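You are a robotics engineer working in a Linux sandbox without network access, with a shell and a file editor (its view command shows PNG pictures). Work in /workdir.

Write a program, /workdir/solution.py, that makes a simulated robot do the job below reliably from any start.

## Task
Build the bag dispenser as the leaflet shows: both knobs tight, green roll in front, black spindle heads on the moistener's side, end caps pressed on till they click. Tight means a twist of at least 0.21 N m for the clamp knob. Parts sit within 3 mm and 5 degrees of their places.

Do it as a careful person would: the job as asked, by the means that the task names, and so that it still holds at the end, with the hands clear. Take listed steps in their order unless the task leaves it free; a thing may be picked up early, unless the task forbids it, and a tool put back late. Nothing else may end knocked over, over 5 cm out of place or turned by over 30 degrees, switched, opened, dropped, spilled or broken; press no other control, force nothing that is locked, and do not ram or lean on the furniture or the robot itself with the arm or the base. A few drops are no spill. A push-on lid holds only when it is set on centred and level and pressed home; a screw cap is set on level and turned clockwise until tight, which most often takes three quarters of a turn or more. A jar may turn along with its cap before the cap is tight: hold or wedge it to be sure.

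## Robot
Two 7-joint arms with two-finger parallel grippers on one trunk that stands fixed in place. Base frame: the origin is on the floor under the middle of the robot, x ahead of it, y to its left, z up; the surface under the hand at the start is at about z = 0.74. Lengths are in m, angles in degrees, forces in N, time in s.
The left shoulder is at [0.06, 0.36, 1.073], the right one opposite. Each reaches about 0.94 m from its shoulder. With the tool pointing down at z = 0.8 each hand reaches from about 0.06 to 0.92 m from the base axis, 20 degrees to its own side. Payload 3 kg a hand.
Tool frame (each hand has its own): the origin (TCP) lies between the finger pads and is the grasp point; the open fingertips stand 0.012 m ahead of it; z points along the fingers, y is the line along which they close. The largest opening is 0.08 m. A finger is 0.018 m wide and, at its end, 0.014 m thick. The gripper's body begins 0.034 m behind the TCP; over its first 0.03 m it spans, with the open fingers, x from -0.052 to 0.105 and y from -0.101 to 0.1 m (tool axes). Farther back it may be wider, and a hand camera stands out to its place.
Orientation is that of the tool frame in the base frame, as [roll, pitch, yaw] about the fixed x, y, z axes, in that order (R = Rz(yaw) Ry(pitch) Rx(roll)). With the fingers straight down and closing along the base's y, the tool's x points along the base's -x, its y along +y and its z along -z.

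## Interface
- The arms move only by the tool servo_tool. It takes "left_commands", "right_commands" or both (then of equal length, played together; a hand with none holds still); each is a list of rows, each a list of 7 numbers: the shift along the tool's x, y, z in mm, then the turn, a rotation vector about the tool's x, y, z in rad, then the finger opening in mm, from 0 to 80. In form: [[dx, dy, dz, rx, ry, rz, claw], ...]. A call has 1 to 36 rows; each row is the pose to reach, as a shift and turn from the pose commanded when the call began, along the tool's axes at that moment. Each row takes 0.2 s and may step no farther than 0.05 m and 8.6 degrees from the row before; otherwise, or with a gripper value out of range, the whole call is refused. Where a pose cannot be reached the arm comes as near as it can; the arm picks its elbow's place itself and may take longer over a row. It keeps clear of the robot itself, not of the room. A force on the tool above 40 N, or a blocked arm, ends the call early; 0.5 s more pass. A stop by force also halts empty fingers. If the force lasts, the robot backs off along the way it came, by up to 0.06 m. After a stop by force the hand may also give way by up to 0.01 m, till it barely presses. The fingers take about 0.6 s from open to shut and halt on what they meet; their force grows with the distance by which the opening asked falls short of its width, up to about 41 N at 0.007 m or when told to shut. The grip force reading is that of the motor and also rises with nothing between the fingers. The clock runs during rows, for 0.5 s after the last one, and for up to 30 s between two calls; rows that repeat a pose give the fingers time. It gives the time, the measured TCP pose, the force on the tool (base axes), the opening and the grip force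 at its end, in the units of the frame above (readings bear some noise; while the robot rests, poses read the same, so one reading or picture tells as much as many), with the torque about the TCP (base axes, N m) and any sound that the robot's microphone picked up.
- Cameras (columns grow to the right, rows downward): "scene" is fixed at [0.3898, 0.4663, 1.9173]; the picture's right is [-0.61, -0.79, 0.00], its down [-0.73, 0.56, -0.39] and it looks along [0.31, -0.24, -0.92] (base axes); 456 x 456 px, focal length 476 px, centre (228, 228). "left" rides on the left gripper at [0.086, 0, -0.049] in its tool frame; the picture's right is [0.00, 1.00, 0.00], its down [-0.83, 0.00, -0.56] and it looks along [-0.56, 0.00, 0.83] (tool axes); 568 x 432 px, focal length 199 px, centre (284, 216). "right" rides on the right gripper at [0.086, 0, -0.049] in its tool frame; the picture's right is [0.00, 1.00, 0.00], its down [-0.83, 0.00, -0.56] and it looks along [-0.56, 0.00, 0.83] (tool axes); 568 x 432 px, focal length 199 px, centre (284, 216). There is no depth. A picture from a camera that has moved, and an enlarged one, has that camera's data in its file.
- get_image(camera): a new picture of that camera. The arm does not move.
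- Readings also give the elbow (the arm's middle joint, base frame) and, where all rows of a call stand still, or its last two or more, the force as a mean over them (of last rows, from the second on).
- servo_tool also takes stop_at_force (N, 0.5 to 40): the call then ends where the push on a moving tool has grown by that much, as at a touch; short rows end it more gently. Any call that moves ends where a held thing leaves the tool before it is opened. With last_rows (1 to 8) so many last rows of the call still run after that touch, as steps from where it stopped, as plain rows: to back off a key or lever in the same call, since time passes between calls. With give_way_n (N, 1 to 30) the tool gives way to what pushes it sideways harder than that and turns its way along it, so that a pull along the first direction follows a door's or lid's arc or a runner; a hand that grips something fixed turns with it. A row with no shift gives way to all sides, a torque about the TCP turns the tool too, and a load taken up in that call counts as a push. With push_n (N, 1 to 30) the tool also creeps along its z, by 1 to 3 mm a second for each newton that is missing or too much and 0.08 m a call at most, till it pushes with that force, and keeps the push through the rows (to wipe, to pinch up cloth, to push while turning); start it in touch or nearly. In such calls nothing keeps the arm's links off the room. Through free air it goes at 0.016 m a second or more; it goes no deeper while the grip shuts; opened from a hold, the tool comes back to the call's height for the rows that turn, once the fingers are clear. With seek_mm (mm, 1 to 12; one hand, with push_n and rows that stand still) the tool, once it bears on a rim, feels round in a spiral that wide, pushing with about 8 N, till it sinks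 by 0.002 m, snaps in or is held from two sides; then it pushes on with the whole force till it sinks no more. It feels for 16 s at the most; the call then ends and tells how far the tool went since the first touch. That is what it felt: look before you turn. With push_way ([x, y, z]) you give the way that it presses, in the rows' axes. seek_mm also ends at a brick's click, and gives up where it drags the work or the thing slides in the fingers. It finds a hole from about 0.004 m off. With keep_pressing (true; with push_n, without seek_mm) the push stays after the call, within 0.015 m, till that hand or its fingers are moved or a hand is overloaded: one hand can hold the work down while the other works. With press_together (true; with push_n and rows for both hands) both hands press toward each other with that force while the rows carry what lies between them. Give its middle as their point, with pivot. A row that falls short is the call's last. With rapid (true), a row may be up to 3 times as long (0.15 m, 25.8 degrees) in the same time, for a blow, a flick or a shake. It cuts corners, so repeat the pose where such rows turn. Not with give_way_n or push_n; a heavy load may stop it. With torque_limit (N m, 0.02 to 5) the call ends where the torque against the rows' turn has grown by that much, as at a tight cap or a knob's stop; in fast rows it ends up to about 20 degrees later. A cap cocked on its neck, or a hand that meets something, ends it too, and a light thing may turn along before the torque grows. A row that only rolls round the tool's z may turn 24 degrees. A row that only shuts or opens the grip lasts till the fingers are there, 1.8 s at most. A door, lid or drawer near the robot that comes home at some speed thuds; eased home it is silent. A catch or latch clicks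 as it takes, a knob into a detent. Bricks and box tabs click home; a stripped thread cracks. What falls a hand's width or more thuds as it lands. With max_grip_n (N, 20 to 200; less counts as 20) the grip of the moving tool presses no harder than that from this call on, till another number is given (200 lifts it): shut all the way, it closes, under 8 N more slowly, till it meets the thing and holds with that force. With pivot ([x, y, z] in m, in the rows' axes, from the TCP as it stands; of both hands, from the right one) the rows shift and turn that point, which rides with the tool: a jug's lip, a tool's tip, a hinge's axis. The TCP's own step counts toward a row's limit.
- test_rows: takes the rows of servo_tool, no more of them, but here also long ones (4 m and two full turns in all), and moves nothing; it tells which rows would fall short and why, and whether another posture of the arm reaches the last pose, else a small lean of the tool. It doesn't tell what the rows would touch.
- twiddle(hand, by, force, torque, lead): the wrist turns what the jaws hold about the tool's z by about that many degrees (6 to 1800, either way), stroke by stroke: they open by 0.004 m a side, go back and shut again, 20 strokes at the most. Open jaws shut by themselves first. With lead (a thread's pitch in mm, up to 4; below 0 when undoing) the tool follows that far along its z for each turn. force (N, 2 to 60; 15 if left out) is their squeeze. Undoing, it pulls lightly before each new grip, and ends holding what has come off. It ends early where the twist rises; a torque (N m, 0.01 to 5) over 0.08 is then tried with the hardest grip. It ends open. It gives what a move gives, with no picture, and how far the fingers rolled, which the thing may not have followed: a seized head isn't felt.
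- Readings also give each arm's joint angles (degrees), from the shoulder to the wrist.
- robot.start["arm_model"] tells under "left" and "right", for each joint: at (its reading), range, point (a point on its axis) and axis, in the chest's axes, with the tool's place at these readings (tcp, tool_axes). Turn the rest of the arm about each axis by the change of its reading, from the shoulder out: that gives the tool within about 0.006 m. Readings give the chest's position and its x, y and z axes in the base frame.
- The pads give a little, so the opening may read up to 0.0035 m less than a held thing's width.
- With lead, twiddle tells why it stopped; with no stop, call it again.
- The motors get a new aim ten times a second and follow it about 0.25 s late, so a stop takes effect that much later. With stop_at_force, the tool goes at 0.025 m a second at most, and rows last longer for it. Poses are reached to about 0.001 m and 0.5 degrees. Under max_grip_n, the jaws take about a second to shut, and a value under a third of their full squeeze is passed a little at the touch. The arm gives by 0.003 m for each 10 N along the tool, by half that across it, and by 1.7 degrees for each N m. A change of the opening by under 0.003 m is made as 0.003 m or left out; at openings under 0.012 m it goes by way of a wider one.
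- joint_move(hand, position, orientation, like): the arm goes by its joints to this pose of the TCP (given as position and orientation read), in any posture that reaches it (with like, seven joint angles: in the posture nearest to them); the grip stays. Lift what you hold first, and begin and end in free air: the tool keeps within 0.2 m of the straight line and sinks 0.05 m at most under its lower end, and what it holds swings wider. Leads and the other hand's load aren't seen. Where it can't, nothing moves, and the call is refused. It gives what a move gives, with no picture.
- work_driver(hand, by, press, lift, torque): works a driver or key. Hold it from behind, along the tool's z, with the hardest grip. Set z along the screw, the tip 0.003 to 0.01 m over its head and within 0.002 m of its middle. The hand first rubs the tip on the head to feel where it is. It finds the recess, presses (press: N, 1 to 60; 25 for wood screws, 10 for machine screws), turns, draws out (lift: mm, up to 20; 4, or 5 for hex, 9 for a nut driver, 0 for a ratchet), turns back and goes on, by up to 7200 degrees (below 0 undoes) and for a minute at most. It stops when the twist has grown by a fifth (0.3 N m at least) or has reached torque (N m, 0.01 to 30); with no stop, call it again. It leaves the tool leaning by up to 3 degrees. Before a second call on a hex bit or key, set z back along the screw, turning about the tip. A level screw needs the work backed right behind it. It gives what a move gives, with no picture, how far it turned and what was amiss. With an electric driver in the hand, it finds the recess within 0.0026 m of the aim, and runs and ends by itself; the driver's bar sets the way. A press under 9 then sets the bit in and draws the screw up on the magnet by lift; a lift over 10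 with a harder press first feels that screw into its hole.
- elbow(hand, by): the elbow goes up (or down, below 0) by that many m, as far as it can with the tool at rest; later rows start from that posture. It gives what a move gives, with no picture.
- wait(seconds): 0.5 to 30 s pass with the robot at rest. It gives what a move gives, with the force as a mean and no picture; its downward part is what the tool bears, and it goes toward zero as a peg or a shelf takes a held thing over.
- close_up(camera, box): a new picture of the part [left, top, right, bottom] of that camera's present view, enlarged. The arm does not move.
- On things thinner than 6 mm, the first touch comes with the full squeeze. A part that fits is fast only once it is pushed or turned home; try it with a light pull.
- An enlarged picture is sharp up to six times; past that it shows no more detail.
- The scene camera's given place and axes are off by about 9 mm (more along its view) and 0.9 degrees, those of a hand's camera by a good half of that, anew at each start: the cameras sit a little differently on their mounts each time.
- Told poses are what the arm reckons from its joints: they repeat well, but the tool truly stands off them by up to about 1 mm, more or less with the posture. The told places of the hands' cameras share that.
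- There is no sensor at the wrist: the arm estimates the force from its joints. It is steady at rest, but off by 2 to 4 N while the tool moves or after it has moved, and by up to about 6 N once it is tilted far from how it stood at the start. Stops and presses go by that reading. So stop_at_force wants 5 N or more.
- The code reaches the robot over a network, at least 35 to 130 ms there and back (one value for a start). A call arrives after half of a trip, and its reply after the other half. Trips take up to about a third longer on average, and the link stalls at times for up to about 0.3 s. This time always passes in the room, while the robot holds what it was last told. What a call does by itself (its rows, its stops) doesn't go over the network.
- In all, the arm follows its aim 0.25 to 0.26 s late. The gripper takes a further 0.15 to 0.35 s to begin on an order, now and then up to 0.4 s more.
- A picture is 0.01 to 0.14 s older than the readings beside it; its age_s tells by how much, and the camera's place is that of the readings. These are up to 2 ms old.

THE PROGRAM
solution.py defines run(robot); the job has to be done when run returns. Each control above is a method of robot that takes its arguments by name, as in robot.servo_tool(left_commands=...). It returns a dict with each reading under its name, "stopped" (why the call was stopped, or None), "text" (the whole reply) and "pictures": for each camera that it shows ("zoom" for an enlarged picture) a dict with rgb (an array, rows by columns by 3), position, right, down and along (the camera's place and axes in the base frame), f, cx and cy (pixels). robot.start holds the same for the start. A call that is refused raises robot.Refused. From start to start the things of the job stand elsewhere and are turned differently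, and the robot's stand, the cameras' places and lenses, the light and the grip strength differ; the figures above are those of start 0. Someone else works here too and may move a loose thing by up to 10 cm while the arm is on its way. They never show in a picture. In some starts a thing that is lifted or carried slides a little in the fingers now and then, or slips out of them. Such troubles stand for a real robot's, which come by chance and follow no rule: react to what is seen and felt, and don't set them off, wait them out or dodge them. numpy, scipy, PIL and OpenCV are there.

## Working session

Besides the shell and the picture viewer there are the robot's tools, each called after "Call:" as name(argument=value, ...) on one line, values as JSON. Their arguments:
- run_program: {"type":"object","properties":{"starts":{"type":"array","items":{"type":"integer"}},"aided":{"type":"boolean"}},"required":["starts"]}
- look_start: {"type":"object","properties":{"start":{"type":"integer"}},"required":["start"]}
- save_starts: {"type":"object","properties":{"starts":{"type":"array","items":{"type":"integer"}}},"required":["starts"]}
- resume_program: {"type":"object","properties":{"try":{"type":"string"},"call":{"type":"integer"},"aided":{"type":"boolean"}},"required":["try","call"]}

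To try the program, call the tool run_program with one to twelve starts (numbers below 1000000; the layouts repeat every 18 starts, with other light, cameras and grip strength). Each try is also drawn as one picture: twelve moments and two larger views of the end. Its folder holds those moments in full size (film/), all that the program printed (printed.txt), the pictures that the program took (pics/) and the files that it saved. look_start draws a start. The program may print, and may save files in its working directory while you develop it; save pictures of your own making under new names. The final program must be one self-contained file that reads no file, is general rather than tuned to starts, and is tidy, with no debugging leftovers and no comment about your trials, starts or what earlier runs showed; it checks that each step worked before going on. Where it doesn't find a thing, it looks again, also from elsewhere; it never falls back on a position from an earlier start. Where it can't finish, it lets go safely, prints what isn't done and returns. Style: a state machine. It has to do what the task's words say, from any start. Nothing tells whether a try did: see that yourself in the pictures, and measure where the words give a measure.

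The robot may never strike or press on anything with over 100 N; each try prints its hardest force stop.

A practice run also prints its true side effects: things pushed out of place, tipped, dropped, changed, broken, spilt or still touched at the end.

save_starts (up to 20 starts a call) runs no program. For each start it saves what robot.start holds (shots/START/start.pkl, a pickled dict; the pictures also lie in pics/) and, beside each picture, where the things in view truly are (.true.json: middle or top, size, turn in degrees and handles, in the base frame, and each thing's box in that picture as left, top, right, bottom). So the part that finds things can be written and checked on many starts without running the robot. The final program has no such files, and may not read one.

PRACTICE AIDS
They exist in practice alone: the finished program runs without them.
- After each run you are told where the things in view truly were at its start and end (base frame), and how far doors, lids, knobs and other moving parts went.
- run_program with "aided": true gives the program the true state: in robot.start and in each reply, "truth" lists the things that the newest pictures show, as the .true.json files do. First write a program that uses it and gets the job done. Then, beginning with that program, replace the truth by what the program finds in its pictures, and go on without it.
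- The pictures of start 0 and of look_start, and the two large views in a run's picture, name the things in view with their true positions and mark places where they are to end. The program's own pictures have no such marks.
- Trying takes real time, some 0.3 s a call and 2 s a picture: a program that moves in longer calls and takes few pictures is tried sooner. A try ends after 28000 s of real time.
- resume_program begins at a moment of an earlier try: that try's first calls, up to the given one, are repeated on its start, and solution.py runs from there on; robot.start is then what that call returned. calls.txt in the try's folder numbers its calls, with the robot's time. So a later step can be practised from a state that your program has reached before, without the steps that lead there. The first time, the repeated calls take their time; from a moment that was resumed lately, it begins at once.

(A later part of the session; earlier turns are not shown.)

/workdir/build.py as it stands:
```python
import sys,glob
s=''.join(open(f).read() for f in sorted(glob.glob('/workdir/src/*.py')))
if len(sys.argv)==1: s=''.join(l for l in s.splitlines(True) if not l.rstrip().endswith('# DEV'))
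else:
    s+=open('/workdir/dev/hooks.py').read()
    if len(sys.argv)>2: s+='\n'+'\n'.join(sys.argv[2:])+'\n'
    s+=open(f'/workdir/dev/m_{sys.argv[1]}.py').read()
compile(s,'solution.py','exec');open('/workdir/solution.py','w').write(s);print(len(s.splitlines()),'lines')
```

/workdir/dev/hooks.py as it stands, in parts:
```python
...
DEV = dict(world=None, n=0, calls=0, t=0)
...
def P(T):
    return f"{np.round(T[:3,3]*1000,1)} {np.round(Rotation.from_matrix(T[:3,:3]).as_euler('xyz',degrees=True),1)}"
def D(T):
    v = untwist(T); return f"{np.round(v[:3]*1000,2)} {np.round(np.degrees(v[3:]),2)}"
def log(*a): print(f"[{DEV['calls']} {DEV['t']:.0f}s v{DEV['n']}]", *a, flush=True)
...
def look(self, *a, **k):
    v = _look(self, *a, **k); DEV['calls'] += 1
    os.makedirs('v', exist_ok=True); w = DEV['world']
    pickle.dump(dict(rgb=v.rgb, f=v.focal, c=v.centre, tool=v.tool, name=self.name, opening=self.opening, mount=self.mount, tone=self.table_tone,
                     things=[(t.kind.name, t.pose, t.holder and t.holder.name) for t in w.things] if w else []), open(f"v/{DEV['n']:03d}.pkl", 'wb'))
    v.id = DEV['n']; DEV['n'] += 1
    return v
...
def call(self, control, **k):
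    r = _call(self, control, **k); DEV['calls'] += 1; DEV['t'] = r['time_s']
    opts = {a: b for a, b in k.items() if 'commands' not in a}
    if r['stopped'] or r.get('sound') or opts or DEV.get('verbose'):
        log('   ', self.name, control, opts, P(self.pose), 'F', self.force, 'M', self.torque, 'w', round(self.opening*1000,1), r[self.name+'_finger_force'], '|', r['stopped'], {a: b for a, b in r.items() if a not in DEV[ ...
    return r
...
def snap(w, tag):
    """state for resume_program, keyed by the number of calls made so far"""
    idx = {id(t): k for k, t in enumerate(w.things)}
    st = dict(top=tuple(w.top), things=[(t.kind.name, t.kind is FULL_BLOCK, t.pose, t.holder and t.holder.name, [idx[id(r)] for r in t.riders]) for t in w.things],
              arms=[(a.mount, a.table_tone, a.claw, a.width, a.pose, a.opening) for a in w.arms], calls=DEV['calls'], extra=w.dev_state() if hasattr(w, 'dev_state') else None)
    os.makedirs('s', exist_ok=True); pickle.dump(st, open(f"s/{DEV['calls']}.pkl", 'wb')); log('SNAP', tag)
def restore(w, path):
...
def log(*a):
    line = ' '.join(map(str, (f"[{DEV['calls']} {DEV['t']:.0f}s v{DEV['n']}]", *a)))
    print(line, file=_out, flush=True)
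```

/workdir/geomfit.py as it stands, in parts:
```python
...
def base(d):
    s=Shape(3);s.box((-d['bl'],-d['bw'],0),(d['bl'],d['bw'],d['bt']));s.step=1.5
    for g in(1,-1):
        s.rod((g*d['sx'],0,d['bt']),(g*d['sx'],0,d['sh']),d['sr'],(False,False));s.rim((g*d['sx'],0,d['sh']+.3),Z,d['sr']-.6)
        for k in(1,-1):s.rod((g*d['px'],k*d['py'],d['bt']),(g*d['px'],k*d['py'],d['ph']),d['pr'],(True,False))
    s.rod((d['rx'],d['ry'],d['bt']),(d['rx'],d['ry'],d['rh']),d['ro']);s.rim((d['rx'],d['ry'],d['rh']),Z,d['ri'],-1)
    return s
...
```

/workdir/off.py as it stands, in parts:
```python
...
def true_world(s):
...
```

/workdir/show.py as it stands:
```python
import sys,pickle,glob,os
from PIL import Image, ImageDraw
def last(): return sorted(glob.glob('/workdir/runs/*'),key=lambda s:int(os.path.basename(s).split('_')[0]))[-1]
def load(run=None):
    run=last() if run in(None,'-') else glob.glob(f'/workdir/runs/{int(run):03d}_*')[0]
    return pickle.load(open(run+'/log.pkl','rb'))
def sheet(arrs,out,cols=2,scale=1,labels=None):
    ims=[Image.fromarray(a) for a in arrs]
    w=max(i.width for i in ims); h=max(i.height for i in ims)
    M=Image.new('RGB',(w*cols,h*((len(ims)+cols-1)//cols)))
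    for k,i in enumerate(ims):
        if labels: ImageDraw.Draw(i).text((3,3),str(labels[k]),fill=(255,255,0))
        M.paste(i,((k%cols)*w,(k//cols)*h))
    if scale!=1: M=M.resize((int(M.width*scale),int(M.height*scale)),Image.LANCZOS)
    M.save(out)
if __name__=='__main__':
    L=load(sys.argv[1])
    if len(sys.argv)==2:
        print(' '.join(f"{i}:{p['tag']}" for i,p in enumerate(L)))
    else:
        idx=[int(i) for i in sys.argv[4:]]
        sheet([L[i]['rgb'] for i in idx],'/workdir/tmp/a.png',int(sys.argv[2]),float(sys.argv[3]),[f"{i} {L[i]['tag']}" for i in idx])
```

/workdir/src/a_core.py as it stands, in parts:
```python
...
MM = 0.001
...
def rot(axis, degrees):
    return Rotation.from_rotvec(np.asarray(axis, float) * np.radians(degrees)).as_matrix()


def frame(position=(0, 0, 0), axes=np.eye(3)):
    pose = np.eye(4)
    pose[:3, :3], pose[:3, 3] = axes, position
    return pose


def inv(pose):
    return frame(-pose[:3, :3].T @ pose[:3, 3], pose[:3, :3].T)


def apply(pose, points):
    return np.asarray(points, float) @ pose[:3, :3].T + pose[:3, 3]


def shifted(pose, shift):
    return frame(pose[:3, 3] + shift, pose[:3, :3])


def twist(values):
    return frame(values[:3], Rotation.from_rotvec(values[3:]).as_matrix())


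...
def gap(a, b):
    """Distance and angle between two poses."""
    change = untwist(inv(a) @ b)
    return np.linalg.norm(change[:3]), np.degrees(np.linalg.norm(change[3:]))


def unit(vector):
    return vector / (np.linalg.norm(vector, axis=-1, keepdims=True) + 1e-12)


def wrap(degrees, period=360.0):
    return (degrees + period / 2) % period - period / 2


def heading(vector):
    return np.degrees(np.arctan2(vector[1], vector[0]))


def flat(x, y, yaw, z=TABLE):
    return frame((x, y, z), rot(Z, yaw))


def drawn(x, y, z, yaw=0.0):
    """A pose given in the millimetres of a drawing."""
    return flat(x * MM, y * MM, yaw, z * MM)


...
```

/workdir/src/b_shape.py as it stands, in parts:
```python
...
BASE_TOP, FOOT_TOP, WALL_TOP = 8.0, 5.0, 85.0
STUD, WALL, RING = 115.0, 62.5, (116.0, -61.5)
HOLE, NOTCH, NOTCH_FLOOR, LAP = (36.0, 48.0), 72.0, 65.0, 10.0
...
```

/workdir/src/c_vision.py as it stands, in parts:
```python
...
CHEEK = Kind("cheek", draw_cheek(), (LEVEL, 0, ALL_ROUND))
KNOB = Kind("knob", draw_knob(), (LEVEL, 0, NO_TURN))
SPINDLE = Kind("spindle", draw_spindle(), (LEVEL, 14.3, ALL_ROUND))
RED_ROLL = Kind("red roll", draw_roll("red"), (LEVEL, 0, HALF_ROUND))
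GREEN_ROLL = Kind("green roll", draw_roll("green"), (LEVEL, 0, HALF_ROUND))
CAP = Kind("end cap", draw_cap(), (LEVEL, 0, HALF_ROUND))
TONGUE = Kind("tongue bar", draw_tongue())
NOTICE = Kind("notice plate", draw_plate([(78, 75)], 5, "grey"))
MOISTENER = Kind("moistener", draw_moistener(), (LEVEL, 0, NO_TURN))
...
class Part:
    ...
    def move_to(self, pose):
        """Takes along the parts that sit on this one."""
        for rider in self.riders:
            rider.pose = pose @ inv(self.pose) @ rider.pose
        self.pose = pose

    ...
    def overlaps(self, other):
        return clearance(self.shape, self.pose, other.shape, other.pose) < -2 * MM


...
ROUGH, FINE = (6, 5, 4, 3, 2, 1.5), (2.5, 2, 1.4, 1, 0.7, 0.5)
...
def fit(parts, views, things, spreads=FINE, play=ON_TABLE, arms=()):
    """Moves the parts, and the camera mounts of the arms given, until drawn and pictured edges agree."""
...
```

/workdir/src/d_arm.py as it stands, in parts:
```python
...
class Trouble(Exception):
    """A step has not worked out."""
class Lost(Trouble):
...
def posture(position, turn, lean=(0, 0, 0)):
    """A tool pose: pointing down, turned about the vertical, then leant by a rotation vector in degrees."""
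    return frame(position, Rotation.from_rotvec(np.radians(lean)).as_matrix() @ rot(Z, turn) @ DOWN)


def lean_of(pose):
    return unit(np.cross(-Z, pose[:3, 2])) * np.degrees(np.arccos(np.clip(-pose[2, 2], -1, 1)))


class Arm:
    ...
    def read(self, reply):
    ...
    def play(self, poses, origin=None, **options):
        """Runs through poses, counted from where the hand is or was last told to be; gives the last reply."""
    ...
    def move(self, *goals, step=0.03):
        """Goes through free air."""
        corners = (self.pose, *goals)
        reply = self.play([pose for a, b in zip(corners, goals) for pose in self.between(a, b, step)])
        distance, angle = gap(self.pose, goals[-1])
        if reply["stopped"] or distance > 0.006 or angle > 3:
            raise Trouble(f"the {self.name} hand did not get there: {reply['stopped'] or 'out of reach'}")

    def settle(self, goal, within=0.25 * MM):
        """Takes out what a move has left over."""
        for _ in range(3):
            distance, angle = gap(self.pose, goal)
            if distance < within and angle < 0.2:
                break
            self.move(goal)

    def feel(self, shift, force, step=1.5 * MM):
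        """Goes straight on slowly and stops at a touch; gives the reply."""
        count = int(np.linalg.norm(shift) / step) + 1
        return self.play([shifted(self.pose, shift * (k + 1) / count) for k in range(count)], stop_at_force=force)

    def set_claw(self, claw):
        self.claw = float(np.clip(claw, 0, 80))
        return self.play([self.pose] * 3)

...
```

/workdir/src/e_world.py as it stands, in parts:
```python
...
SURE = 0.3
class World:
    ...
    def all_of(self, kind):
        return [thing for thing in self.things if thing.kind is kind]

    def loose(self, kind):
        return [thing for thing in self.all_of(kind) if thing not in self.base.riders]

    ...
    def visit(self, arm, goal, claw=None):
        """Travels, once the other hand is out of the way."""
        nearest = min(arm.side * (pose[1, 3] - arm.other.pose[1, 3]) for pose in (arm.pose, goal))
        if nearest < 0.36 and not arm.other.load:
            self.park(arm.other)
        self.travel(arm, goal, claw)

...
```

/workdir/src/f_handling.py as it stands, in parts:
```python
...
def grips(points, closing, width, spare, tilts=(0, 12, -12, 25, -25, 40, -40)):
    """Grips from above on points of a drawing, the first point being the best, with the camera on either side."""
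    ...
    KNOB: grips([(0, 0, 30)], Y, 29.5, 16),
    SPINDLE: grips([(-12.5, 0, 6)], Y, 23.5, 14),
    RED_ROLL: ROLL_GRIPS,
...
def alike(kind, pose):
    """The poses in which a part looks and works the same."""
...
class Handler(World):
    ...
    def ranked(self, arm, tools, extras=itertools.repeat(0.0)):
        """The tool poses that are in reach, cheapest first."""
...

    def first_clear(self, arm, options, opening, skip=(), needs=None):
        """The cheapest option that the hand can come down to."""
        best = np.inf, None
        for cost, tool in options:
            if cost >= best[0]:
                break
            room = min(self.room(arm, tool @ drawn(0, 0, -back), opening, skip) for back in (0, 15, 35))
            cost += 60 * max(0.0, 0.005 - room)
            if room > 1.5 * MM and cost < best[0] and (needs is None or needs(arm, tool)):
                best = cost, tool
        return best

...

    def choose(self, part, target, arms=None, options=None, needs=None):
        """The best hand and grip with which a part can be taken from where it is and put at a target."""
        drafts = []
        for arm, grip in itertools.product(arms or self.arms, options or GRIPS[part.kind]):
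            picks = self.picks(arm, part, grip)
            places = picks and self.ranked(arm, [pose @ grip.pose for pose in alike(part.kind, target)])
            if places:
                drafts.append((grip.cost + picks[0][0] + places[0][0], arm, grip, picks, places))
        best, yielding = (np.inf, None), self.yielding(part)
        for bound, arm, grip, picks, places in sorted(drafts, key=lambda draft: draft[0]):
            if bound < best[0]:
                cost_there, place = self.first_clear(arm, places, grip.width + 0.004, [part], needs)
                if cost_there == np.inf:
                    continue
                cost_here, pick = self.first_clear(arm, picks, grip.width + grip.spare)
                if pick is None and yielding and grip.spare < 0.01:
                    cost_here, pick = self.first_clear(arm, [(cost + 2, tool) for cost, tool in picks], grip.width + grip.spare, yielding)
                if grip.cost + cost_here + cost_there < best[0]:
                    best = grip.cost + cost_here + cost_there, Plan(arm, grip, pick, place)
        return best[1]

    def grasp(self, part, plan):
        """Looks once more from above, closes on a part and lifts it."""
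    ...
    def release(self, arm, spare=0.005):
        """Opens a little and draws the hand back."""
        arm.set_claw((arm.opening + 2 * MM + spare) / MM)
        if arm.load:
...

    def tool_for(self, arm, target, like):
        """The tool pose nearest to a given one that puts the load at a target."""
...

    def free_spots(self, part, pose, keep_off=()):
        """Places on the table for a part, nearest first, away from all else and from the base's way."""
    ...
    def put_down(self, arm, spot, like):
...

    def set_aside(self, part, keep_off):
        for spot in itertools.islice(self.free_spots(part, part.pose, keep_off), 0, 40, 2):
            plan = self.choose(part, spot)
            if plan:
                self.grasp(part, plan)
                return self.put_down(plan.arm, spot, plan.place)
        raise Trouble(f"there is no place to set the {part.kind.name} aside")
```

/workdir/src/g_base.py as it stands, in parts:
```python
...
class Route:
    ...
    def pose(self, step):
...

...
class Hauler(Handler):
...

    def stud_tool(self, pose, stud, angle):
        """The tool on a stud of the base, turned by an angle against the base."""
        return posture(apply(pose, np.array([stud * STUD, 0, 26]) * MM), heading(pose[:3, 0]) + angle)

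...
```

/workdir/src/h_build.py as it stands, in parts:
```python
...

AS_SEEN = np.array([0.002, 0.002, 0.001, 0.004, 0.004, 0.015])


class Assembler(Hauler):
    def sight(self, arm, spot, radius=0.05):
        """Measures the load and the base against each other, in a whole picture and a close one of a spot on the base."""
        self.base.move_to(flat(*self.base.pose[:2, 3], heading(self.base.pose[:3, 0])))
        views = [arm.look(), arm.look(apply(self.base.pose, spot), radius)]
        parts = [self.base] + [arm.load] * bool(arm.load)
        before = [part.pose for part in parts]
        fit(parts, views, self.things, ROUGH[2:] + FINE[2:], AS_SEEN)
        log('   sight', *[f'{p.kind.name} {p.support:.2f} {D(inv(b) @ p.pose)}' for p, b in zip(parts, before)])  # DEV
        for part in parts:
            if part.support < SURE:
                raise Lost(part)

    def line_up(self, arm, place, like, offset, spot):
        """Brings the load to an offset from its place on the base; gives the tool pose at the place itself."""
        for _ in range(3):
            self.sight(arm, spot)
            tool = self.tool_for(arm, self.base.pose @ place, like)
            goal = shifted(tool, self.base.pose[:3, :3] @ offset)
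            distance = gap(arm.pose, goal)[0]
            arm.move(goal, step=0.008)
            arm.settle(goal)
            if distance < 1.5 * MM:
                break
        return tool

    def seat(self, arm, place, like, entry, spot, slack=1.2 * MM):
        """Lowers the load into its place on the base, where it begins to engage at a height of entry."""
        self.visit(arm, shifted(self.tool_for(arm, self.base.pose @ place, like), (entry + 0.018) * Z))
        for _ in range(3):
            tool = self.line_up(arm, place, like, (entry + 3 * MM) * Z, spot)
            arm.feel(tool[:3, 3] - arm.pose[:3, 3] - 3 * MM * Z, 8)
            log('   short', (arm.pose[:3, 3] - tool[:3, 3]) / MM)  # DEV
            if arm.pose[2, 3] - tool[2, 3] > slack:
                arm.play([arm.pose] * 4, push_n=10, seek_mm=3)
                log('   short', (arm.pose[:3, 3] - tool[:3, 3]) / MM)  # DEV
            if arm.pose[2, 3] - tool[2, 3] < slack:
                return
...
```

Call:
resume_program(try="025_start25", call=162, aided=true)

```text
start 25: the program crashed; ended at 521 s after 106 calls; force stops 0; side effects: none; picture: runs/029_start25/film.png
truly, at the start (base frame, m): dispenser base middle [0.731, 0.119, 0.754], turned -99.0 degrees; dispenser cheek middle [0.877, -0.107, 0.782], turned 89.0 degrees; dispenser cheek middle [0.967, 0.295, 0.782], turned -22.0 degrees; green produce roll middle [0.636, 0.418, 0.765], turned 166.0 degrees; roll spindle middle [0.653, -0.325, 0.766], turned -169.0 degrees; red produce roll middle [0.717, 0.428, 0.765], turned 179.0 degrees; roll spindle middle [0.712, -0.316, 0.766], turned -169.0 degrees; tongue bar middle [0.837, 0.518, 0.771], turned -118.0 degrees; notice plate middle [0.886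, 0.491, 0.785], turned -118.0 degrees; finger moistener middle [0.819, -0.279, 0.756], turned 111.0 degrees; clamp knob middle [0.636, -0.134, 0.755], turned -101.0 degrees; clamp knob middle [0.723, -0.137, 0.755], turned -73.0 degrees; end cap middle [0.722, 0.574, 0.751], turned 158.0 degrees; end cap middle [0.595, 0.508, 0.751], turned 159.0 degrees; spindle rest middle [0.681, -0.308, 0.754], turned -82.0 degrees; plate block middle [0.862, 0.504, 0.75], turned -118.0 degrees
truly, at the end (base frame, m): dispenser base middle [0.702, 0.12, 0.754], turned -90.0 degrees; dispenser cheek middle [0.702, 0.211, 0.79], turned 90.0 degrees; dispenser cheek middle [0.703, 0.029, 0.79], turned -90.0 degrees; green produce roll middle [0.636, 0.418, 0.765], turned 166.0 degrees; roll spindle middle [0.653, -0.325, 0.766], turned -169.0 degrees; red produce roll middle [0.717, 0.428, 0.765], turned 179.0 degrees; roll spindle middle [0.712, -0.316, 0.766], turned -169.0 degrees; tongue bar middle [0.837, 0.518, 0.771], turned -118.0 degrees; notice plate middle [0.886, 0.491, 0.785], turned -118.0 degrees; finger moistener middle [0.819, -0.279, 0.756], turned 111.0 degrees; clamp knob middle [0.702, 0.005, 0.768], turned -75.0 degrees; end cap middle [0.722, 0.574, 0.751], turned 158.0 degrees; end cap middle [0.595, 0.508, 0.751], turned 159.0 degrees; spindle rest middle [0.681, -0.308, 0.754], turned -82.0 degrees; leaflet middle [1.1, -0.082, 0.873], turned -91.0 degrees
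Traceback (most recent call last):
  File "solution.py", line 1483, in run
    arm.claw = 36; arm.move(at(-17, z, lean)); arm.set_claw(0); arm.set_claw(0)
                   ~~~~~~~~^^^^^^^^^^^^^^^^^^
  File "solution.py", line 835, in move
    raise Trouble(f"the {self.name} hand did not get there: {reply['stopped'] or 'out of reach'}")
<run_path>.Trouble: the right hand did not get there: out of reach
```

```bash
cd /workdir; cat runs/029_start25/log.txt | cut -c1-300 | grep "^\[" | grep -v time_s
```

```text
[162 0s v0] start [-67.0]
[163 371s v0]     right servo_tool {'max_grip_n': 22} [707.5   6.3 789.5] [-179.7   -0.3  -88.6] F [ 1.2 -0.4 -0.7] M [ 0.08  0.18 -0.01] w 35.7 0.1 | None {}
[163 371s v0] batch [142.0]
[164 385s v0]     right servo_tool {'max_grip_n': 22} [707.1   6.5 790.4] [180.   -0.1 -88.6] F [ 0.3 -1.  -1.6] M [ 0.09 -0.02 -0.3 ] w 35.6 0.1 | None {}
[164 385s v0] batch [-8.0]
[165 400s v0]     right servo_tool {'max_grip_n': 22} [708.    6.7 790.3] [-179.8    0.1  -88.8] F [ 0.1 -0.6 -1.6] M [-0.13  0.03 -0.06] w 35.7 0.0 | None {}
[165 400s v0] batch [-67.0]
[166 414s v0]     right servo_tool {'max_grip_n': 22} [707.6   6.6 790.2] [-179.7   -0.1  -88.5] F [ 0.2  0.4 -1.1] M [-0.13 -0.13 -0.08] w 35.7 0.0 | None {}
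[166 414s v0] batch [-68.0]
[180 430s v0] 50 0 [ 0.11  0.24  0.21  0.34  0.09  0.06  0.11 -0.01  0.23  0.19  0.26] [-3.4 -1.5  1.6] 0.0276
[181 431s v0] after [-69.0]
[195 447s v0] 50 0 [ 0.05  0.18  0.21 -0.01  0.22  0.09  0.2   0.26  0.34  0.4   0.21] [-4.9 -1.8  3.5] 0.0276
[196 449s v0] after [-70.0]
[210 464s v0] 46 8 [0.29 0.25 0.2  0.11 0.01 0.   0.14 0.14 0.15 0.13 0.19] [ 2.4  1.9 -6.6] 0.0279
[211 466s v0] after [-71.0]
[225 482s v0] 46 8 [ 0.1   0.14  0.04  0.1   0.04 -0.06  0.08  0.06  0.09  0.46  0.35] [-4.1  0.   6.1] 0.0283
[226 484s v0] after [-72.0]
[240 500s v0] 42 8 [-0.15  0.16  0.13  0.01  0.16  0.14  0.07  0.02  0.06  0.15  0.01] [ -0.9  -0.1 -13.1] 0.0285
[241 502s v0] after [-73.0]
[255 517s v0] 42 8 [0.23 0.06 0.16 0.07 0.15 0.19 0.07 0.09 0.11 0.34 0.09] [ 5.8 -0.6 11. ] 0.0287
[256 519s v0] after [-75.0]
```

```bash
cd /workdir
cat > t6.py <<'E'
from off import *
for s in range(18):
    w=true_world(s)
    out=[]
    for k in (NOTICE,TONGUE):
        for t in w.all_of(k):
            arm=w.left if t.pose[1,3]>0 else w.right
            r=t.pose[:2,3]-arm.shoulder[:2]
            out.append(f"{k.name[:3]} {np.round(t.pose[:2,3],3)} r={np.linalg.norm(r):.3f} ang={wrap(heading(t.pose[:3,1])-heading(r)):.0f}")
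    for k in (SPINDLE,CAP,MOISTENER,KNOB):
        out.append(k.name[:3]+' '+' '.join(f"{np.round(t.pose[:2,3],2)}"+(f"{heading(t.pose[:3,0]):.0f}" if k in(SPINDLE,CAP) else '') for t in w.all_of(k)))
    print(s,' | '.join(out))
E
python3 t6.py
```

```text
0 not [0.95 0.49] r=0.905 ang=-21 | ton [0.9  0.51] r=0.853 ang=-22 | spi [ 0.67 -0.37]92 [ 0.73 -0.37]92 | end [0.6  0.56]-66 [0.82 0.53]-88 | moi [ 0.82 -0.34] | kno [ 0.65 -0.09] [ 0.7  -0.18]
1 not [0.88 0.45] r=0.825 ang=-13 | ton [0.82 0.46] r=0.771 ang=-14 | spi [ 0.67 -0.37]87 [ 0.73 -0.38]87 | end [0.76 0.43]-83 [0.72 0.53]-79 | moi [ 0.84 -0.25] | kno [ 0.67 -0.18] [ 0.68 -0.12]
2 not [0.93 0.55] r=0.888 ang=-40 | ton [0.88 0.58] r=0.846 ang=-42 | spi [ 0.6  -0.28]76 [ 0.66 -0.29]76 | end [0.76 0.5 ]-50 [0.65 0.61]-114 | moi [ 0.84 -0.25] | kno [ 0.65 -0.07] [ 0.72 -0.11]
3 not [0.86 0.44] r=0.806 ang=-6 | ton [0.81 0.44] r=0.750 ang=-6 | spi [ 0.62 -0.37]63 [ 0.67 -0.4 ]63 | end [0.68 0.4 ]-75 [0.63 0.45]-81 | moi [ 0.86 -0.38] | kno [ 0.66 -0.18] [ 0.59 -0.18]
4 not [0.88 0.48] r=0.828 ang=-44 | ton [0.83 0.51] r=0.788 ang=-47 | spi [ 0.64 -0.37]106 [ 0.7  -0.35]106 | end [0.66 0.52]-101 [0.71 0.5 ]-91 | moi [ 0.77 -0.21] | kno [ 0.59 -0.13] [ 0.73 -0.12]
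5 not [0.88 0.38] r=0.822 ang=6 | ton [0.83 0.37] r=0.766 ang=6 | spi [ 0.64 -0.51]91 [ 0.7  -0.51]91 | end [0.6  0.36]-104 [0.76 0.41]-80 | moi [ 0.84 -0.39] | kno [ 0.62 -0.26] [ 0.7  -0.23]
6 not [0.88 0.39] r=0.820 ang=-27 | ton [0.83 0.42] r=0.771 ang=-29 | spi [ 0.61 -0.45]82 [ 0.67 -0.46]82 | end [0.62 0.43]-88 [0.69 0.44]-57 | moi [ 0.85 -0.39] | kno [ 0.72 -0.15] [ 0.64 -0.21]
7 not [0.89 0.49] r=0.837 ang=-37 | ton [0.84 0.52] r=0.793 ang=-39 | spi [ 0.67 -0.39]101 [ 0.72 -0.38]101 | end [0.72 0.57]-112 [0.6  0.51]-111 | moi [ 0.82 -0.28] | kno [ 0.64 -0.13] [ 0.72 -0.14]
8 not [0.95 0.47] r=0.898 ang=7 | ton [0.9  0.46] r=0.842 ang=8 | spi [ 0.66 -0.42]96 [ 0.72 -0.42]96 | end [0.72 0.53]-113 [0.82 0.49]-121 | moi [ 0.81 -0.33] | kno [ 0.61 -0.18] [ 0.68 -0.19]
9 not [0.94 0.53] r=0.890 ang=-38 | ton [0.89 0.55] r=0.847 ang=-40 | spi [ 0.68 -0.28]104 [ 0.74 -0.27]104 | end [0.74 0.53]-115 [0.68 0.59]-126 | moi [ 0.8  -0.09] | kno [ 0.6  -0.09] [ 0.66 -0.07]
10 not [0.87 0.46] r=0.812 ang=-7 | ton [0.81 0.46] r=0.756 ang=-7 | spi [ 0.65 -0.42]114 [ 0.7 -0.4]114 | end [0.63 0.44]-56 [0.74 0.48]-127 | moi [ 0.82 -0.35] | kno [ 0.64 -0.15] [ 0.72 -0.15]
11 not [0.89 0.46] r=0.838 ang=-28 | ton [0.84 0.47] r=0.788 ang=-29 | spi [ 0.67 -0.43]94 [ 0.73 -0.43]94 | end [0.65 0.46]-91 [0.64 0.5 ]-68 | moi [ 0.83 -0.31] | kno [ 0.59 -0.14] [ 0.69 -0.22]
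12 not [0.94 0.49] r=0.892 ang=-24 | ton [0.89 0.51] r=0.842 ang=-26 | spi [ 0.63 -0.35]105 [ 0.69 -0.34]105 | end [0.59 0.47]-91 [0.65 0.5 ]-95 | moi [ 0.8  -0.32] | kno [ 0.6  -0.15] [ 0.59 -0.05]
13 not [0.89 0.54] r=0.849 ang=9 | ton [0.84 0.52] r=0.794 ang=10 | spi [ 0.65 -0.29]88 [ 0.71 -0.29]88 | end [0.66 0.5 ]-86 [0.62 0.54]-97 | moi [ 0.83 -0.24] | kno [ 0.61 -0.1 ] [ 0.67 -0.05]
14 not [0.85 0.49] r=0.798 ang=-10 | ton [0.79 0.49] r=0.743 ang=-11 | spi [ 0.68 -0.41]126 [ 0.73 -0.37]126 | end [0.65 0.5 ]-62 [0.63 0.46]-85 | moi [ 0.85 -0.37] | kno [ 0.6  -0.13] [ 0.68 -0.17]
15 not [0.86 0.38] r=0.803 ang=-14 | ton [0.81 0.39] r=0.749 ang=-15 | spi [ 0.63 -0.46]83 [ 0.69 -0.47]83 | end [0.68 0.47]-93 [0.67 0.42]-102 | moi [ 0.83 -0.45] | kno [ 0.65 -0.23] [ 0.79 -0.28]
16 not [0.91 0.52] r=0.861 ang=24 | ton [0.86 0.49] r=0.810 ang=26 | spi [ 0.61 -0.34]87 [ 0.67 -0.34]87 | end [0.59 0.44]-105 [0.66 0.54]-92 | moi [ 0.79 -0.31] | kno [ 0.6  -0.06] [ 0.7  -0.16]
17 not [0.95 0.44] r=0.890 ang=-21 | ton [0.89 0.45] r=0.838 ang=-22 | spi [ 0.66 -0.4 ]101 [ 0.72 -0.39]101 | end [0.78 0.44]-110 [0.72 0.48]-82 | moi [ 0.87 -0.37] | kno [ 0.61 -0.2 ] [ 0.71 -0.14]
```

```bash
cd /workdir; python3 - <<'E'
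import re
p='src/h_build.py'; s=open(p).read()
s=s[:s.index('AS_SEEN')]+'''AS_SEEN = np.array([0.002, 0.002, 0.001, 0.004, 0.004, 0.015])
ASTRAY = np.array([0.002, 0.002, 0.003, 0.01, 0.01, 0.015])
KNOB_SEAT, THREAD, PITCH, SWING, TIGHT = BASE_TOP + FOOT_TOP, 7.0, 1.25, 15.0, 0.21
AXIS = BASE_TOP + HOLE[1]


class Assembler(Hauler):
    def sight(self, arm, spot, radius=0.05, part=None):
        """Measures a part or the load against the base, in a whole picture and a close one of a spot on the base."""
        self.base.move_to(flat(*self.base.pose[:2, 3], heading(self.base.pose[:3, 0])))
        views = [arm.look(), arm.look(apply(self.base.pose, np.array(spot) * MM), radius)]
        parts = [self.base] + [other for other in (part or arm.load,) if other]
        before = [part.pose for part in parts]
        fit(parts, views, self.things, ROUGH[2:] + FINE[2:], ASTRAY if part else AS_SEEN)
        log('   sight', *[f'{p.kind.name} {p.support:.2f} {D(inv(b) @ p.pose)}' for p, b in zip(parts, before)])  # DEV
        for part in parts:
            if part.support < SURE:
                raise Lost(part)

    def offset(self, part, place):
        """By how much a part is off its place, along the axes of the base."""
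        return (inv(self.base.pose) @ part.pose)[:3, 3] - place[:3, 3]

    def line_up(self, arm, place, like, offset, spot):
        """Brings the load to an offset from its place on the base; gives the tool pose at the place itself."""
        for _ in range(3):
            self.sight(arm, spot)
            tool = self.tool_for(arm, self.base.pose @ place, like)
            goal = shifted(tool, self.base.pose[:3, :3] @ offset)
            distance = gap(arm.pose, goal)[0]
            arm.move(goal, step=0.008)
            arm.settle(goal)
            if distance < 1.5 * MM:
                break
        return tool

    def seat(self, arm, place, like, entry, spot, slack=1.2 * MM):
        """Lowers the load into its place on the base, where it begins to engage at a height of entry."""
        self.visit(arm, shifted(self.tool_for(arm, self.base.pose @ place, like), (entry + 0.018) * Z))
        for _ in range(3):
            tool = self.line_up(arm, place, like, (entry + 3 * MM) * Z, spot)
            arm.feel(tool[:3, 3] - arm.pose[:3, 3] - 3 * MM * Z, 8)
            log('   short', (arm.pose[:3, 3] - tool[:3, 3]) / MM)  # DEV
            if arm.pose[2, 3] - tool[2, 3] > slack:
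                arm.play([arm.pose] * 4, push_n=10, seek_mm=3, push_way=(-arm.pose[2, :3]).tolist())
                log('   short', (arm.pose[:3, 3] - tool[:3, 3]) / MM)  # DEV
            if arm.pose[2, 3] - tool[2, 3] < slack:
                return
            arm.move(shifted(tool, (entry + 0.006) * Z), step=0.005)
        raise Trouble(f"the {arm.load.kind.name} does not go into its place")

    def mount(self, part, place):
        part.pose = self.base.pose @ place
        self.base.riders.append(part)

    def fetch(self, kind, place, **wishes):
        """Takes up a loose part of a kind so that it can go to a place on the base."""
        target = self.base.pose @ place
        parts = sorted(self.loose(kind), key=lambda part: gap(part.pose, target)[0])
        for part in parts:
            plan = self.choose(part, target, **wishes)
            if plan:
                break
        else:
            part = parts[0]
            self.relay(part, target, wishes)
            plan = self.choose(part, target, **wishes)
        if not plan:
            raise Trouble(f"no hand can bring a {kind.name} to its place")
        log('fetch', kind.name, plan.arm.name, P(plan.pick), P(plan.place))  # DEV
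        self.grasp(part, plan)
        return part, plan

    def outward(self, side, lean=-90.0, aside=-1.0):
        """A test of whether a tool has its camera toward one end of the base, and leans and stands that way."""
        away, middle = side * self.base.pose[:3, 0], self.base.pose[:3, 3]
        return lambda tool: (unit(tool[:2, 0]) @ away[:2] > 0.9 and -tool[:3, 2] @ away >= math.sin(math.radians(lean))
                             and (tool[:3, 3] - middle) @ away > aside)

    def hand_for(self, side):
        return self.right if side > 0 else self.left

    def fit_cheek(self, side):
        place = drawn(side * WALL, 0, BASE_TOP, 90 - 90 * side)
        cheek, plan = self.fetch(CHEEK, place)
        self.seat(plan.arm, place, plan.place, 0.02, (side * 100, 0, 20))
        self.release(plan.arm)
        self.mount(cheek, place)

    def start_knob(self, side):
        arm, place = self.hand_for(side), drawn(side * STUD, 0, KNOB_SEAT + THREAD)
        knob, plan = self.fetch(KNOB, place, arms=[arm], needs=self.outward(side))
        self.seat(arm, place, plan.place, 0.008, (side * STUD, 0, 25), 1.5 * MM)
        self.release(arm)
        self.mount(knob, place)
        return knob

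    def over_knob(self, side):
        return self.stud_tool(self.base.pose, side, 90 + 90 * side, 50)

    def wind(self, arm, home):
        """Five short strokes, since the cheek leaves the hand no room for long ones; gives the last one's twist."""
        stroke = [(-SWING, 37), (-SWING, 0), (0, 0), (SWING, 0), (SWING, 0), (SWING, 37), (0, 37)]
        arm.move(home)
        rows = [[0, 0, 0, 0, 0, math.radians(turn), claw] for turn, claw in (5 * stroke)[:-2]]
        stopped = arm.call("servo_tool", **{arm.name + "_commands": rows})["stopped"]
        gripped, width = arm.torque[2], arm.opening
        arm.set_claw(37)
        if stopped or width < 0.024:
            raise Trouble("a knob cannot be turned")
        return gripped - arm.torque[2]

    def tighten(self, knob, side):
        arm, place = self.hand_for(side), drawn(side * STUD, 0, KNOB_SEAT)
        self.visit(arm, shifted(self.over_knob(side), 0.03 * Z), 42)
        self.base.riders.remove(knob)
        try:
            self.sight(arm, (side * STUD, 0, 30), 0.04, knob)
            twists = []
            for _ in range(14):
                height = self.offset(knob, place)[2] / MM
                for _ in range(int(np.clip(height / PITCH * 2.4, 1, 3))):
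                    twists.append(self.wind(arm, self.over_knob(side)))
                self.sight(arm, (side * STUD, 0, 30), 0.04, knob)
                log('   wound', self.offset(knob, place) / MM, np.array(twists))  # DEV
                held = [twist for twist in twists[-4:] if twist > 0.1]
                if self.offset(knob, place)[2] < 0.8 * MM and len(held) > (1 if max(held, default=0) > TIGHT else 2):
                    break
            else:
                raise Trouble("a knob does not come tight")
        finally:
            self.base.riders.append(knob)
        knob.pose = self.base.pose @ place
        arm.move(self.over_knob(side), shifted(self.over_knob(side), 0.06 * Z), step=0.015)

    def hang_roll(self, kind, y):
        """The left hand holds a roll between the cheeks while the right hand pushes a spindle through it."""
        left, right = self.arms
        held_at, place, along = drawn(0, y, AXIS + 1), drawn(WALL + 2.5, y, AXIS, 180), self.base.pose[:3, 0]
        roll, plan = self.fetch(kind, held_at, arms=[left], needs=self.outward(-1, 10, 0.01))
        self.visit(left, shifted(self.tool_for(left, self.base.pose @ held_at, plan.place), 0.075 * Z))
        tool = self.line_up(left, held_at, plan.place, 0.066 * Z, (-WALL, y, 80))
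        left.move(tool, step=0.01)
        left.settle(tool, 0.5 * MM)
        log('   roll held', left.force)  # DEV
        spindle, plan = self.fetch(SPINDLE, place, arms=[right], needs=self.outward(1, 10))
        snap(self, 'spindle')  # DEV
        self.visit(right, shifted(self.tool_for(right, self.base.pose @ place, plan.place), 0.165 * along))
        tool = self.line_up(right, place, plan.place, 0.15 * X, (WALL, y, AXIS))
        snap(self, 'lined')  # DEV
        reply = right.feel(tool[:3, 3] + 0.008 * along - right.pose[:3, 3], 7, 4 * MM)
        log('   short', (right.pose[:3, 3] - tool[:3, 3]) / MM)  # DEV
        if reply["stopped"]:
            raise Trouble("a spindle does not go through")
        self.release(left)
        self.mount(roll, drawn(0, y, AXIS - 4))
        right.feel(tool[:3, 3] - 0.002 * along - right.pose[:3, 3], 7)
        log('   short', (right.pose[:3, 3] - tool[:3, 3]) / MM)  # DEV
        self.sight(right, (WALL, y, AXIS))
        log('   spindle', self.offset(spindle, place) / MM)  # DEV
        self.release(right)
        self.mount(spindle, place)
'''
open(p,'w').write(s)
p='src/g_base.py'; s=open(p).read()
s=s.replace('''    def stud_tool(self, pose, stud, angle):
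        """The tool on a stud of the base, turned by an angle against the base."""
        return posture(apply(pose, np.array([stud * STUD, 0, 26]) * MM), heading(pose[:3, 0]) + angle)''','''    def stud_tool(self, pose, stud, angle, height=26):
        """The tool on a stud of the base, turned by an angle against the base."""
        return posture(apply(pose, np.array([stud * STUD, 0, height]) * MM), heading(pose[:3, 0]) + angle)''')
open(p,'w').write(s)
p='src/f_handling.py'; s=open(p).read()
s=s.replace("(needs is None or needs(arm, tool))","True").replace('''            if cost >= best[0]:
                break
            room = min(self.room(arm, tool @ drawn(0, 0, -back), opening, skip) for back in (0, 15, 35))
            cost += 60 * max(0.0, 0.005 - room)
            if room > 1.5 * MM and cost < best[0] and True:''','''            if cost >= best[0]:
                break
            room = min(self.room(arm, tool @ drawn(0, 0, -back), opening, skip) for back in (0, 15, 35))
            cost += 60 * max(0.0, 0.005 - room)
            if room > least and cost < best[0]:''').replace("def first_clear(self, arm, options, opening, skip=(), needs=None):","def first_clear(self, arm, options, opening, skip=(), least=1.5 * MM):")
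s=s.replace('''            places = picks and self.ranked(arm, [pose @ grip.pose for pose in alike(part.kind, target)])''','''            places = picks and self.ranked(arm, filter(needs, [pose @ grip.pose for pose in alike(part.kind, target)]))''').replace("options=None, needs=None):","options=None, needs=lambda tool: True):").replace("grip.width + 0.004, [part], needs)","grip.width + 0.004, [part], 0.5 * MM)")
s=s.replace("SPINDLE: grips([(-12.5, 0, 6)], Y, 23.5, 14)","SPINDLE: grips([(-13, 0, 6)], Y, 23.5, 14)")
s=s.replace('''    def set_aside(self, part, keep_off):''','''    def relay(self, part, target, wishes):
        """Puts a part down at a place from where it can be brought to a target as wished."""
        lies = part.pose
        turned = frame(lies[:3, 3], rot(Z, heading(target[:3, 0]) - heading(lies[:3, 0])) @ lies[:3, :3])
        spots = self.free_spots(part, shifted(turned, np.r_[target[:2, 3] - lies[:2, 3], 0]))
        for spot in itertools.islice(spots, 0, 90, 3):
            part.pose = spot
            onward = self.choose(part, target, **wishes)
            part.pose = lies
            plan = onward and self.choose(part, spot)
            if plan:
                self.grasp(part, plan)
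                return self.put_down(plan.arm, spot, plan.place)

    def set_aside(self, part, keep_off):''')
open(p,'w').write(s)
E
cat > dev/m_x.py <<'E'
def run(robot):
    w = Assembler(robot); restore(w, '/workdir/runs/019_start25/s/84.pkl')
    for side in (1, -1):
        k = w.start_knob(side); snap(w, 'knob on'); w.tighten(k, side); snap(w, 'knob')
    w.hang_roll(RED_ROLL, 36); snap(w, 'red')
    w.hang_roll(GREEN_ROLL, -36); snap(w, 'green')
E
python3 build.py x; cat > t7.py <<'E'
from off import *
import time
for s in range(18):
    w=true_world(s)
    w.base.move_to(flat(.68,.06,-90))
    w.things=[t for t in w.things if t is w.base or t.kind is CHEEK or not t.overlaps(w.base)]
    out=[]
    for c,side in zip(w.all_of(CHEEK),(1,-1)): w.mount(c,drawn(side * WALL, 0, BASE_TOP, 90 - 90 * side))
    def tryit(kind,place,**k):
        t0=time.time()
        for part in w.loose(kind):
            p=w.choose(part,w.base.pose@place,**k)
            if p: break
        else:
            if not w.loose(kind): out.append(kind.name+' -'); return
            out.append(kind.name+' NONE'); w.mount(part,place); return
        out.append(f"{kind.name[:5]} {p.arm.name[0]} {np.linalg.norm(lean_of(p.pick)):.0f}/{np.linalg.norm(lean_of(p.place)):.0f} {time.time()-t0:.1f}s"); w.mount(part,place)
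    for side in (1,-1): tryit(KNOB,drawn(side*STUD,0,20),arms=[w.hand_for(side)],needs=w.outward(side))
    for k in w.all_of(KNOB): k.pose=shifted(k.pose,-.007*Z)
    for kind,y in ((RED_ROLL,36),(GREEN_ROLL,-36)):
        tryit(kind,drawn(0,y,57),arms=[w.left],needs=w.outward(-1,10,.01))
        tryit(SPINDLE,drawn(65,y,56,180),arms=[w.right],needs=w.outward(1,10))
    for c in w.all_of(CAP):
        if c.pose[1,0]>0: c.pose=c.pose@drawn(0,0,0,180)
    for y in (36,-36): tryit(CAP,drawn(-75.5,y,56),arms=[w.left],needs=w.outward(-1))
    tryit(NOTICE,drawn(0,72,63)); tryit(TONGUE,drawn(0,-72,63)); tryit(MOISTENER,drawn(116,-61.5,8))
    print(s,' | '.join(out),flush=True)
E
python3 t7.py
```

```text
1584 lines
0 knob r 0/0 0.2s | knob l 25/25 0.1s | red r l 19/12 0.2s | spind r 12/12 0.1s | green l 12/19 0.3s | spind r 12/12 0.1s | end c l 0/0 0.1s | end cap NONE | notice plate NONE | tongue bar NONE | moist r 12/12 2.2s
1 knob r 0/0 0.2s | knob l 12/12 0.3s | red r l 12/12 0.2s | spind r 12/12 0.1s | green l 12/19 0.3s | spind r 12/12 0.1s | end c l 12/12 0.2s | end c l 0/0 0.1s | notice plate NONE | tongu l 0/0 0.1s | moist r 12/12 0.5s
2 knob r 0/0 0.2s | knob l 12/12 0.2s | red r l 19/12 0.4s | spind r 12/12 0.1s | green l 12/19 0.3s | spind r 12/12 0.0s | end c l 0/0 0.1s | end c l 0/0 0.1s | notice plate NONE | tongue bar NONE | moist r 12/12 0.5s
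3 knob r 0/0 0.1s | knob l 0/0 0.1s | red r l 12/12 0.2s | spind r 12/12 0.0s | green l 12/19 0.2s | spind r 12/12 0.0s | end c l 0/0 0.1s | end c l 0/0 0.1s | notice plate NONE | tongu l 0/0 0.0s | moist r 12/12 0.5s
4 knob r 0/0 0.2s | knob l 12/12 0.3s | red r l 12/12 0.3s | spind r 12/12 0.1s | green l 12/19 0.3s | spind r 12/12 0.1s | end c l 0/0 0.1s | end c l 12/12 0.2s | notic l 25/25 0.0s | tongu l 0/0 0.1s | moist r 12/12 1.5s
5 knob r 0/0 0.1s | knob NONE | red r l 12/12 0.2s | spind r 12/12 0.0s | green roll - | spind r 12/12 0.0s | end c l 0/0 0.1s | end cap NONE | notice plate NONE | tongu l 0/0 0.0s | moist r 12/12 1.0s
6 knob r 0/0 0.1s | knob l 12/12 0.1s | red r l 12/12 0.2s | spind r 12/12 0.0s | green l 12/19 0.3s | spind r 12/12 0.1s | end c l 0/0 0.1s | end c l 0/0 0.1s | notic l 25/25 0.0s | tongu l 0/0 0.1s | moist r 12/12 0.4s
7 knob r 0/0 0.2s | knob l 12/12 0.2s | red r l 12/12 0.4s | spind r 12/12 0.1s | green l 12/19 0.3s | spind r 12/12 0.1s | end c l 0/0 0.1s | end c l 0/0 0.1s | notic l 25/25 0.0s | tongu l 0/0 0.1s | moist r 12/12 1.1s
8 knob r 0/0 0.1s | knob l 25/25 0.1s | red roll - | spind r 12/12 0.0s | green l 12/12 0.2s | spind r 12/12 0.0s | end c l 0/0 0.0s | end cap NONE | notice plate NONE | tongue bar NONE | moist r 12/12 1.9s
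9 knob r 0/0 0.3s | knob - | red r l 12/12 0.2s | spind r 12/12 0.1s | green l 12/19 0.3s | spind r 12/12 0.0s | end c l 0/0 0.1s | end c l 0/0 0.1s | notice plate NONE | tongue bar NONE | moist r 12/12 2.2s
10 knob r 0/0 0.2s | knob NONE | red r l 19/12 0.5s | spind r 12/12 0.1s | green l 12/19 0.3s | spind r 12/12 0.1s | end c l 0/0 0.1s | end cap NONE | notice plate NONE | tongu l 0/0 0.0s | moist r 12/12 2.0s
11 knob r 0/0 0.1s | knob l 25/25 0.1s | red r l 12/12 0.2s | spind r 12/12 0.1s | green l 12/19 0.3s | spind r 12/12 0.1s | end c l 0/0 0.1s | end c l 0/0 0.1s | notice plate NONE | tongu l 0/0 0.1s | moist r 12/12 1.2s
12 knob r 0/0 0.1s | knob - | red r l 12/12 0.2s | spind r 12/12 0.1s | green l 12/19 0.2s | spind r 12/12 0.1s | end c l 0/0 0.1s | end c l 0/0 0.1s | notice plate NONE | tongue bar NONE | moist r 12/12 1.9s
13 knob r 0/0 0.2s | knob - | red r l 12/12 0.2s | spind r 12/12 0.1s | green l 12/19 0.3s | spind r 12/12 0.1s | end c l 0/0 0.1s | end c l 0/0 0.1s | notice plate NONE | tongu l 0/0 0.0s | moist r 12/12 1.2s
14 knob r 0/0 0.1s | knob l 12/12 0.1s | red r l 12/12 0.2s | spind r 12/12 0.0s | green l 12/19 0.3s | spind r 12/12 0.1s | end c l 0/0 0.1s | end c l 0/0 0.1s | notic l 0/0 0.0s | tongu l 0/0 0.0s | moist r 12/12 0.4s
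15 knob r 0/0 0.1s | knob NONE | red r l 12/12 0.3s | spind r 12/12 0.0s | green l 12/19 0.3s | spind r 12/12 0.1s | end c l 0/0 0.1s | end c l 0/0 0.1s | notic l 12/12 0.0s | tongu l 0/0 0.0s | moist r 12/12 1.1s
16 knob r 0/0 0.4s | knob l 25/25 0.1s | red r l 12/12 0.2s | spind r 12/12 0.1s | green l 12/19 0.3s | spind r 12/12 0.1s | end c l 0/0 0.1s | end c l 0/0 0.1s | notice plate NONE | tongue bar NONE | moist r 12/12 1.9s
17 knob r 0/0 0.1s | knob l 12/12 0.1s | red roll - | spind r 12/12 0.0s | green l 12/12 0.2s | spind r 12/12 0.0s | end c l 0/0 0.5s | end cap NONE | notice plate NONE | tongue bar NONE | moist r 12/12 0.4s
```

Call:
resume_program(try="019_start25", call=84)

```text
start 25: the program crashed; ended at 526 s after 137 calls; force stops 0; side effects: none; picture: runs/030_start25/film.png
truly, at the start (base frame, m): dispenser base middle [0.731, 0.119, 0.754], turned -99.0 degrees; dispenser cheek middle [0.877, -0.107, 0.782], turned 89.0 degrees; dispenser cheek middle [0.967, 0.295, 0.782], turned -22.0 degrees; green produce roll middle [0.636, 0.418, 0.765], turned 166.0 degrees; roll spindle middle [0.653, -0.325, 0.766], turned -169.0 degrees; red produce roll middle [0.717, 0.428, 0.765], turned 179.0 degrees; roll spindle middle [0.712, -0.316, 0.766], turned -169.0 degrees; tongue bar middle [0.837, 0.518, 0.771], turned -118.0 degrees; notice plate middle [0.886, 0.491, 0.785], turned -118.0 degrees; finger moistener middle [0.819, -0.279, 0.756], turned 111.0 degrees; clamp knob middle [0.636, -0.134, 0.755], turned -101.0 degrees; clamp knob middle [0.723, -0.137, 0.755], turned -73.0 degrees; end cap middle [0.722, 0.574, 0.751], turned 158.0 degrees; end cap middle [0.595, 0.508, 0.751], turned 159.0 degrees;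 spindle rest middle [0.681, -0.308, 0.754], turned -82.0 degrees; plate block middle [0.862, 0.504, 0.75], turned -118.0 degrees
truly, at the end (base frame, m): dispenser base middle [0.703, 0.121, 0.754], turned -89.0 degrees; dispenser cheek middle [0.701, 0.212, 0.79], turned 91.0 degrees; dispenser cheek middle [0.705, 0.03, 0.79], turned -89.0 degrees; green produce roll middle [0.636, 0.418, 0.765], turned 166.0 degrees; roll spindle middle [0.653, -0.325, 0.766], turned -169.0 degrees; red produce roll middle [0.717, 0.428, 0.765], turned 179.0 degrees; roll spindle middle [0.712, -0.316, 0.766], turned -169.0 degrees; tongue bar middle [0.837, 0.518, 0.771], turned -118.0 degrees; notice plate middle [0.886, 0.491, 0.785], turned -118.0 degrees; finger moistener middle [0.819, -0.279, 0.756], turned 111.0 degrees; clamp knob middle [0.701, 0.236, 0.774], turned -173.0 degrees; clamp knob middle [0.705, 0.006, 0.768], turned -76.0 degrees; end cap middle [0.722, 0.574, 0.751], turned 158.0 degrees; end cap middle [0.595, 0.508, 0.751], turned 159.0 degrees; plate block middle [0.862, 0.504, 0.75], turned -118.0 degrees; bread bag roll middle [0.674, -0.637, 0.762], turned 0.0 degrees
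Traceback (most recent call last):
  File "solution.py", line 1582, in run
    k = w.start_knob(side); snap(w, 'knob on'); w.tighten(k, side); snap(w, 'knob')
                                                ~~~~~~~~~^^^^^^^^^
  File "solution.py", line 1471, in tighten
    self.sight(arm, (side * STUD, 0, 30), 0.04, knob)
    ~~~~~~~~~~^^^^^^^^^^^^^^^^^^^^^^^^^^^^^^^^^^^^^^^
  File "solution.py", line 1365, in sight
    raise Lost(part)
<run_path>.Lost: the base is not where it was thought to be
```

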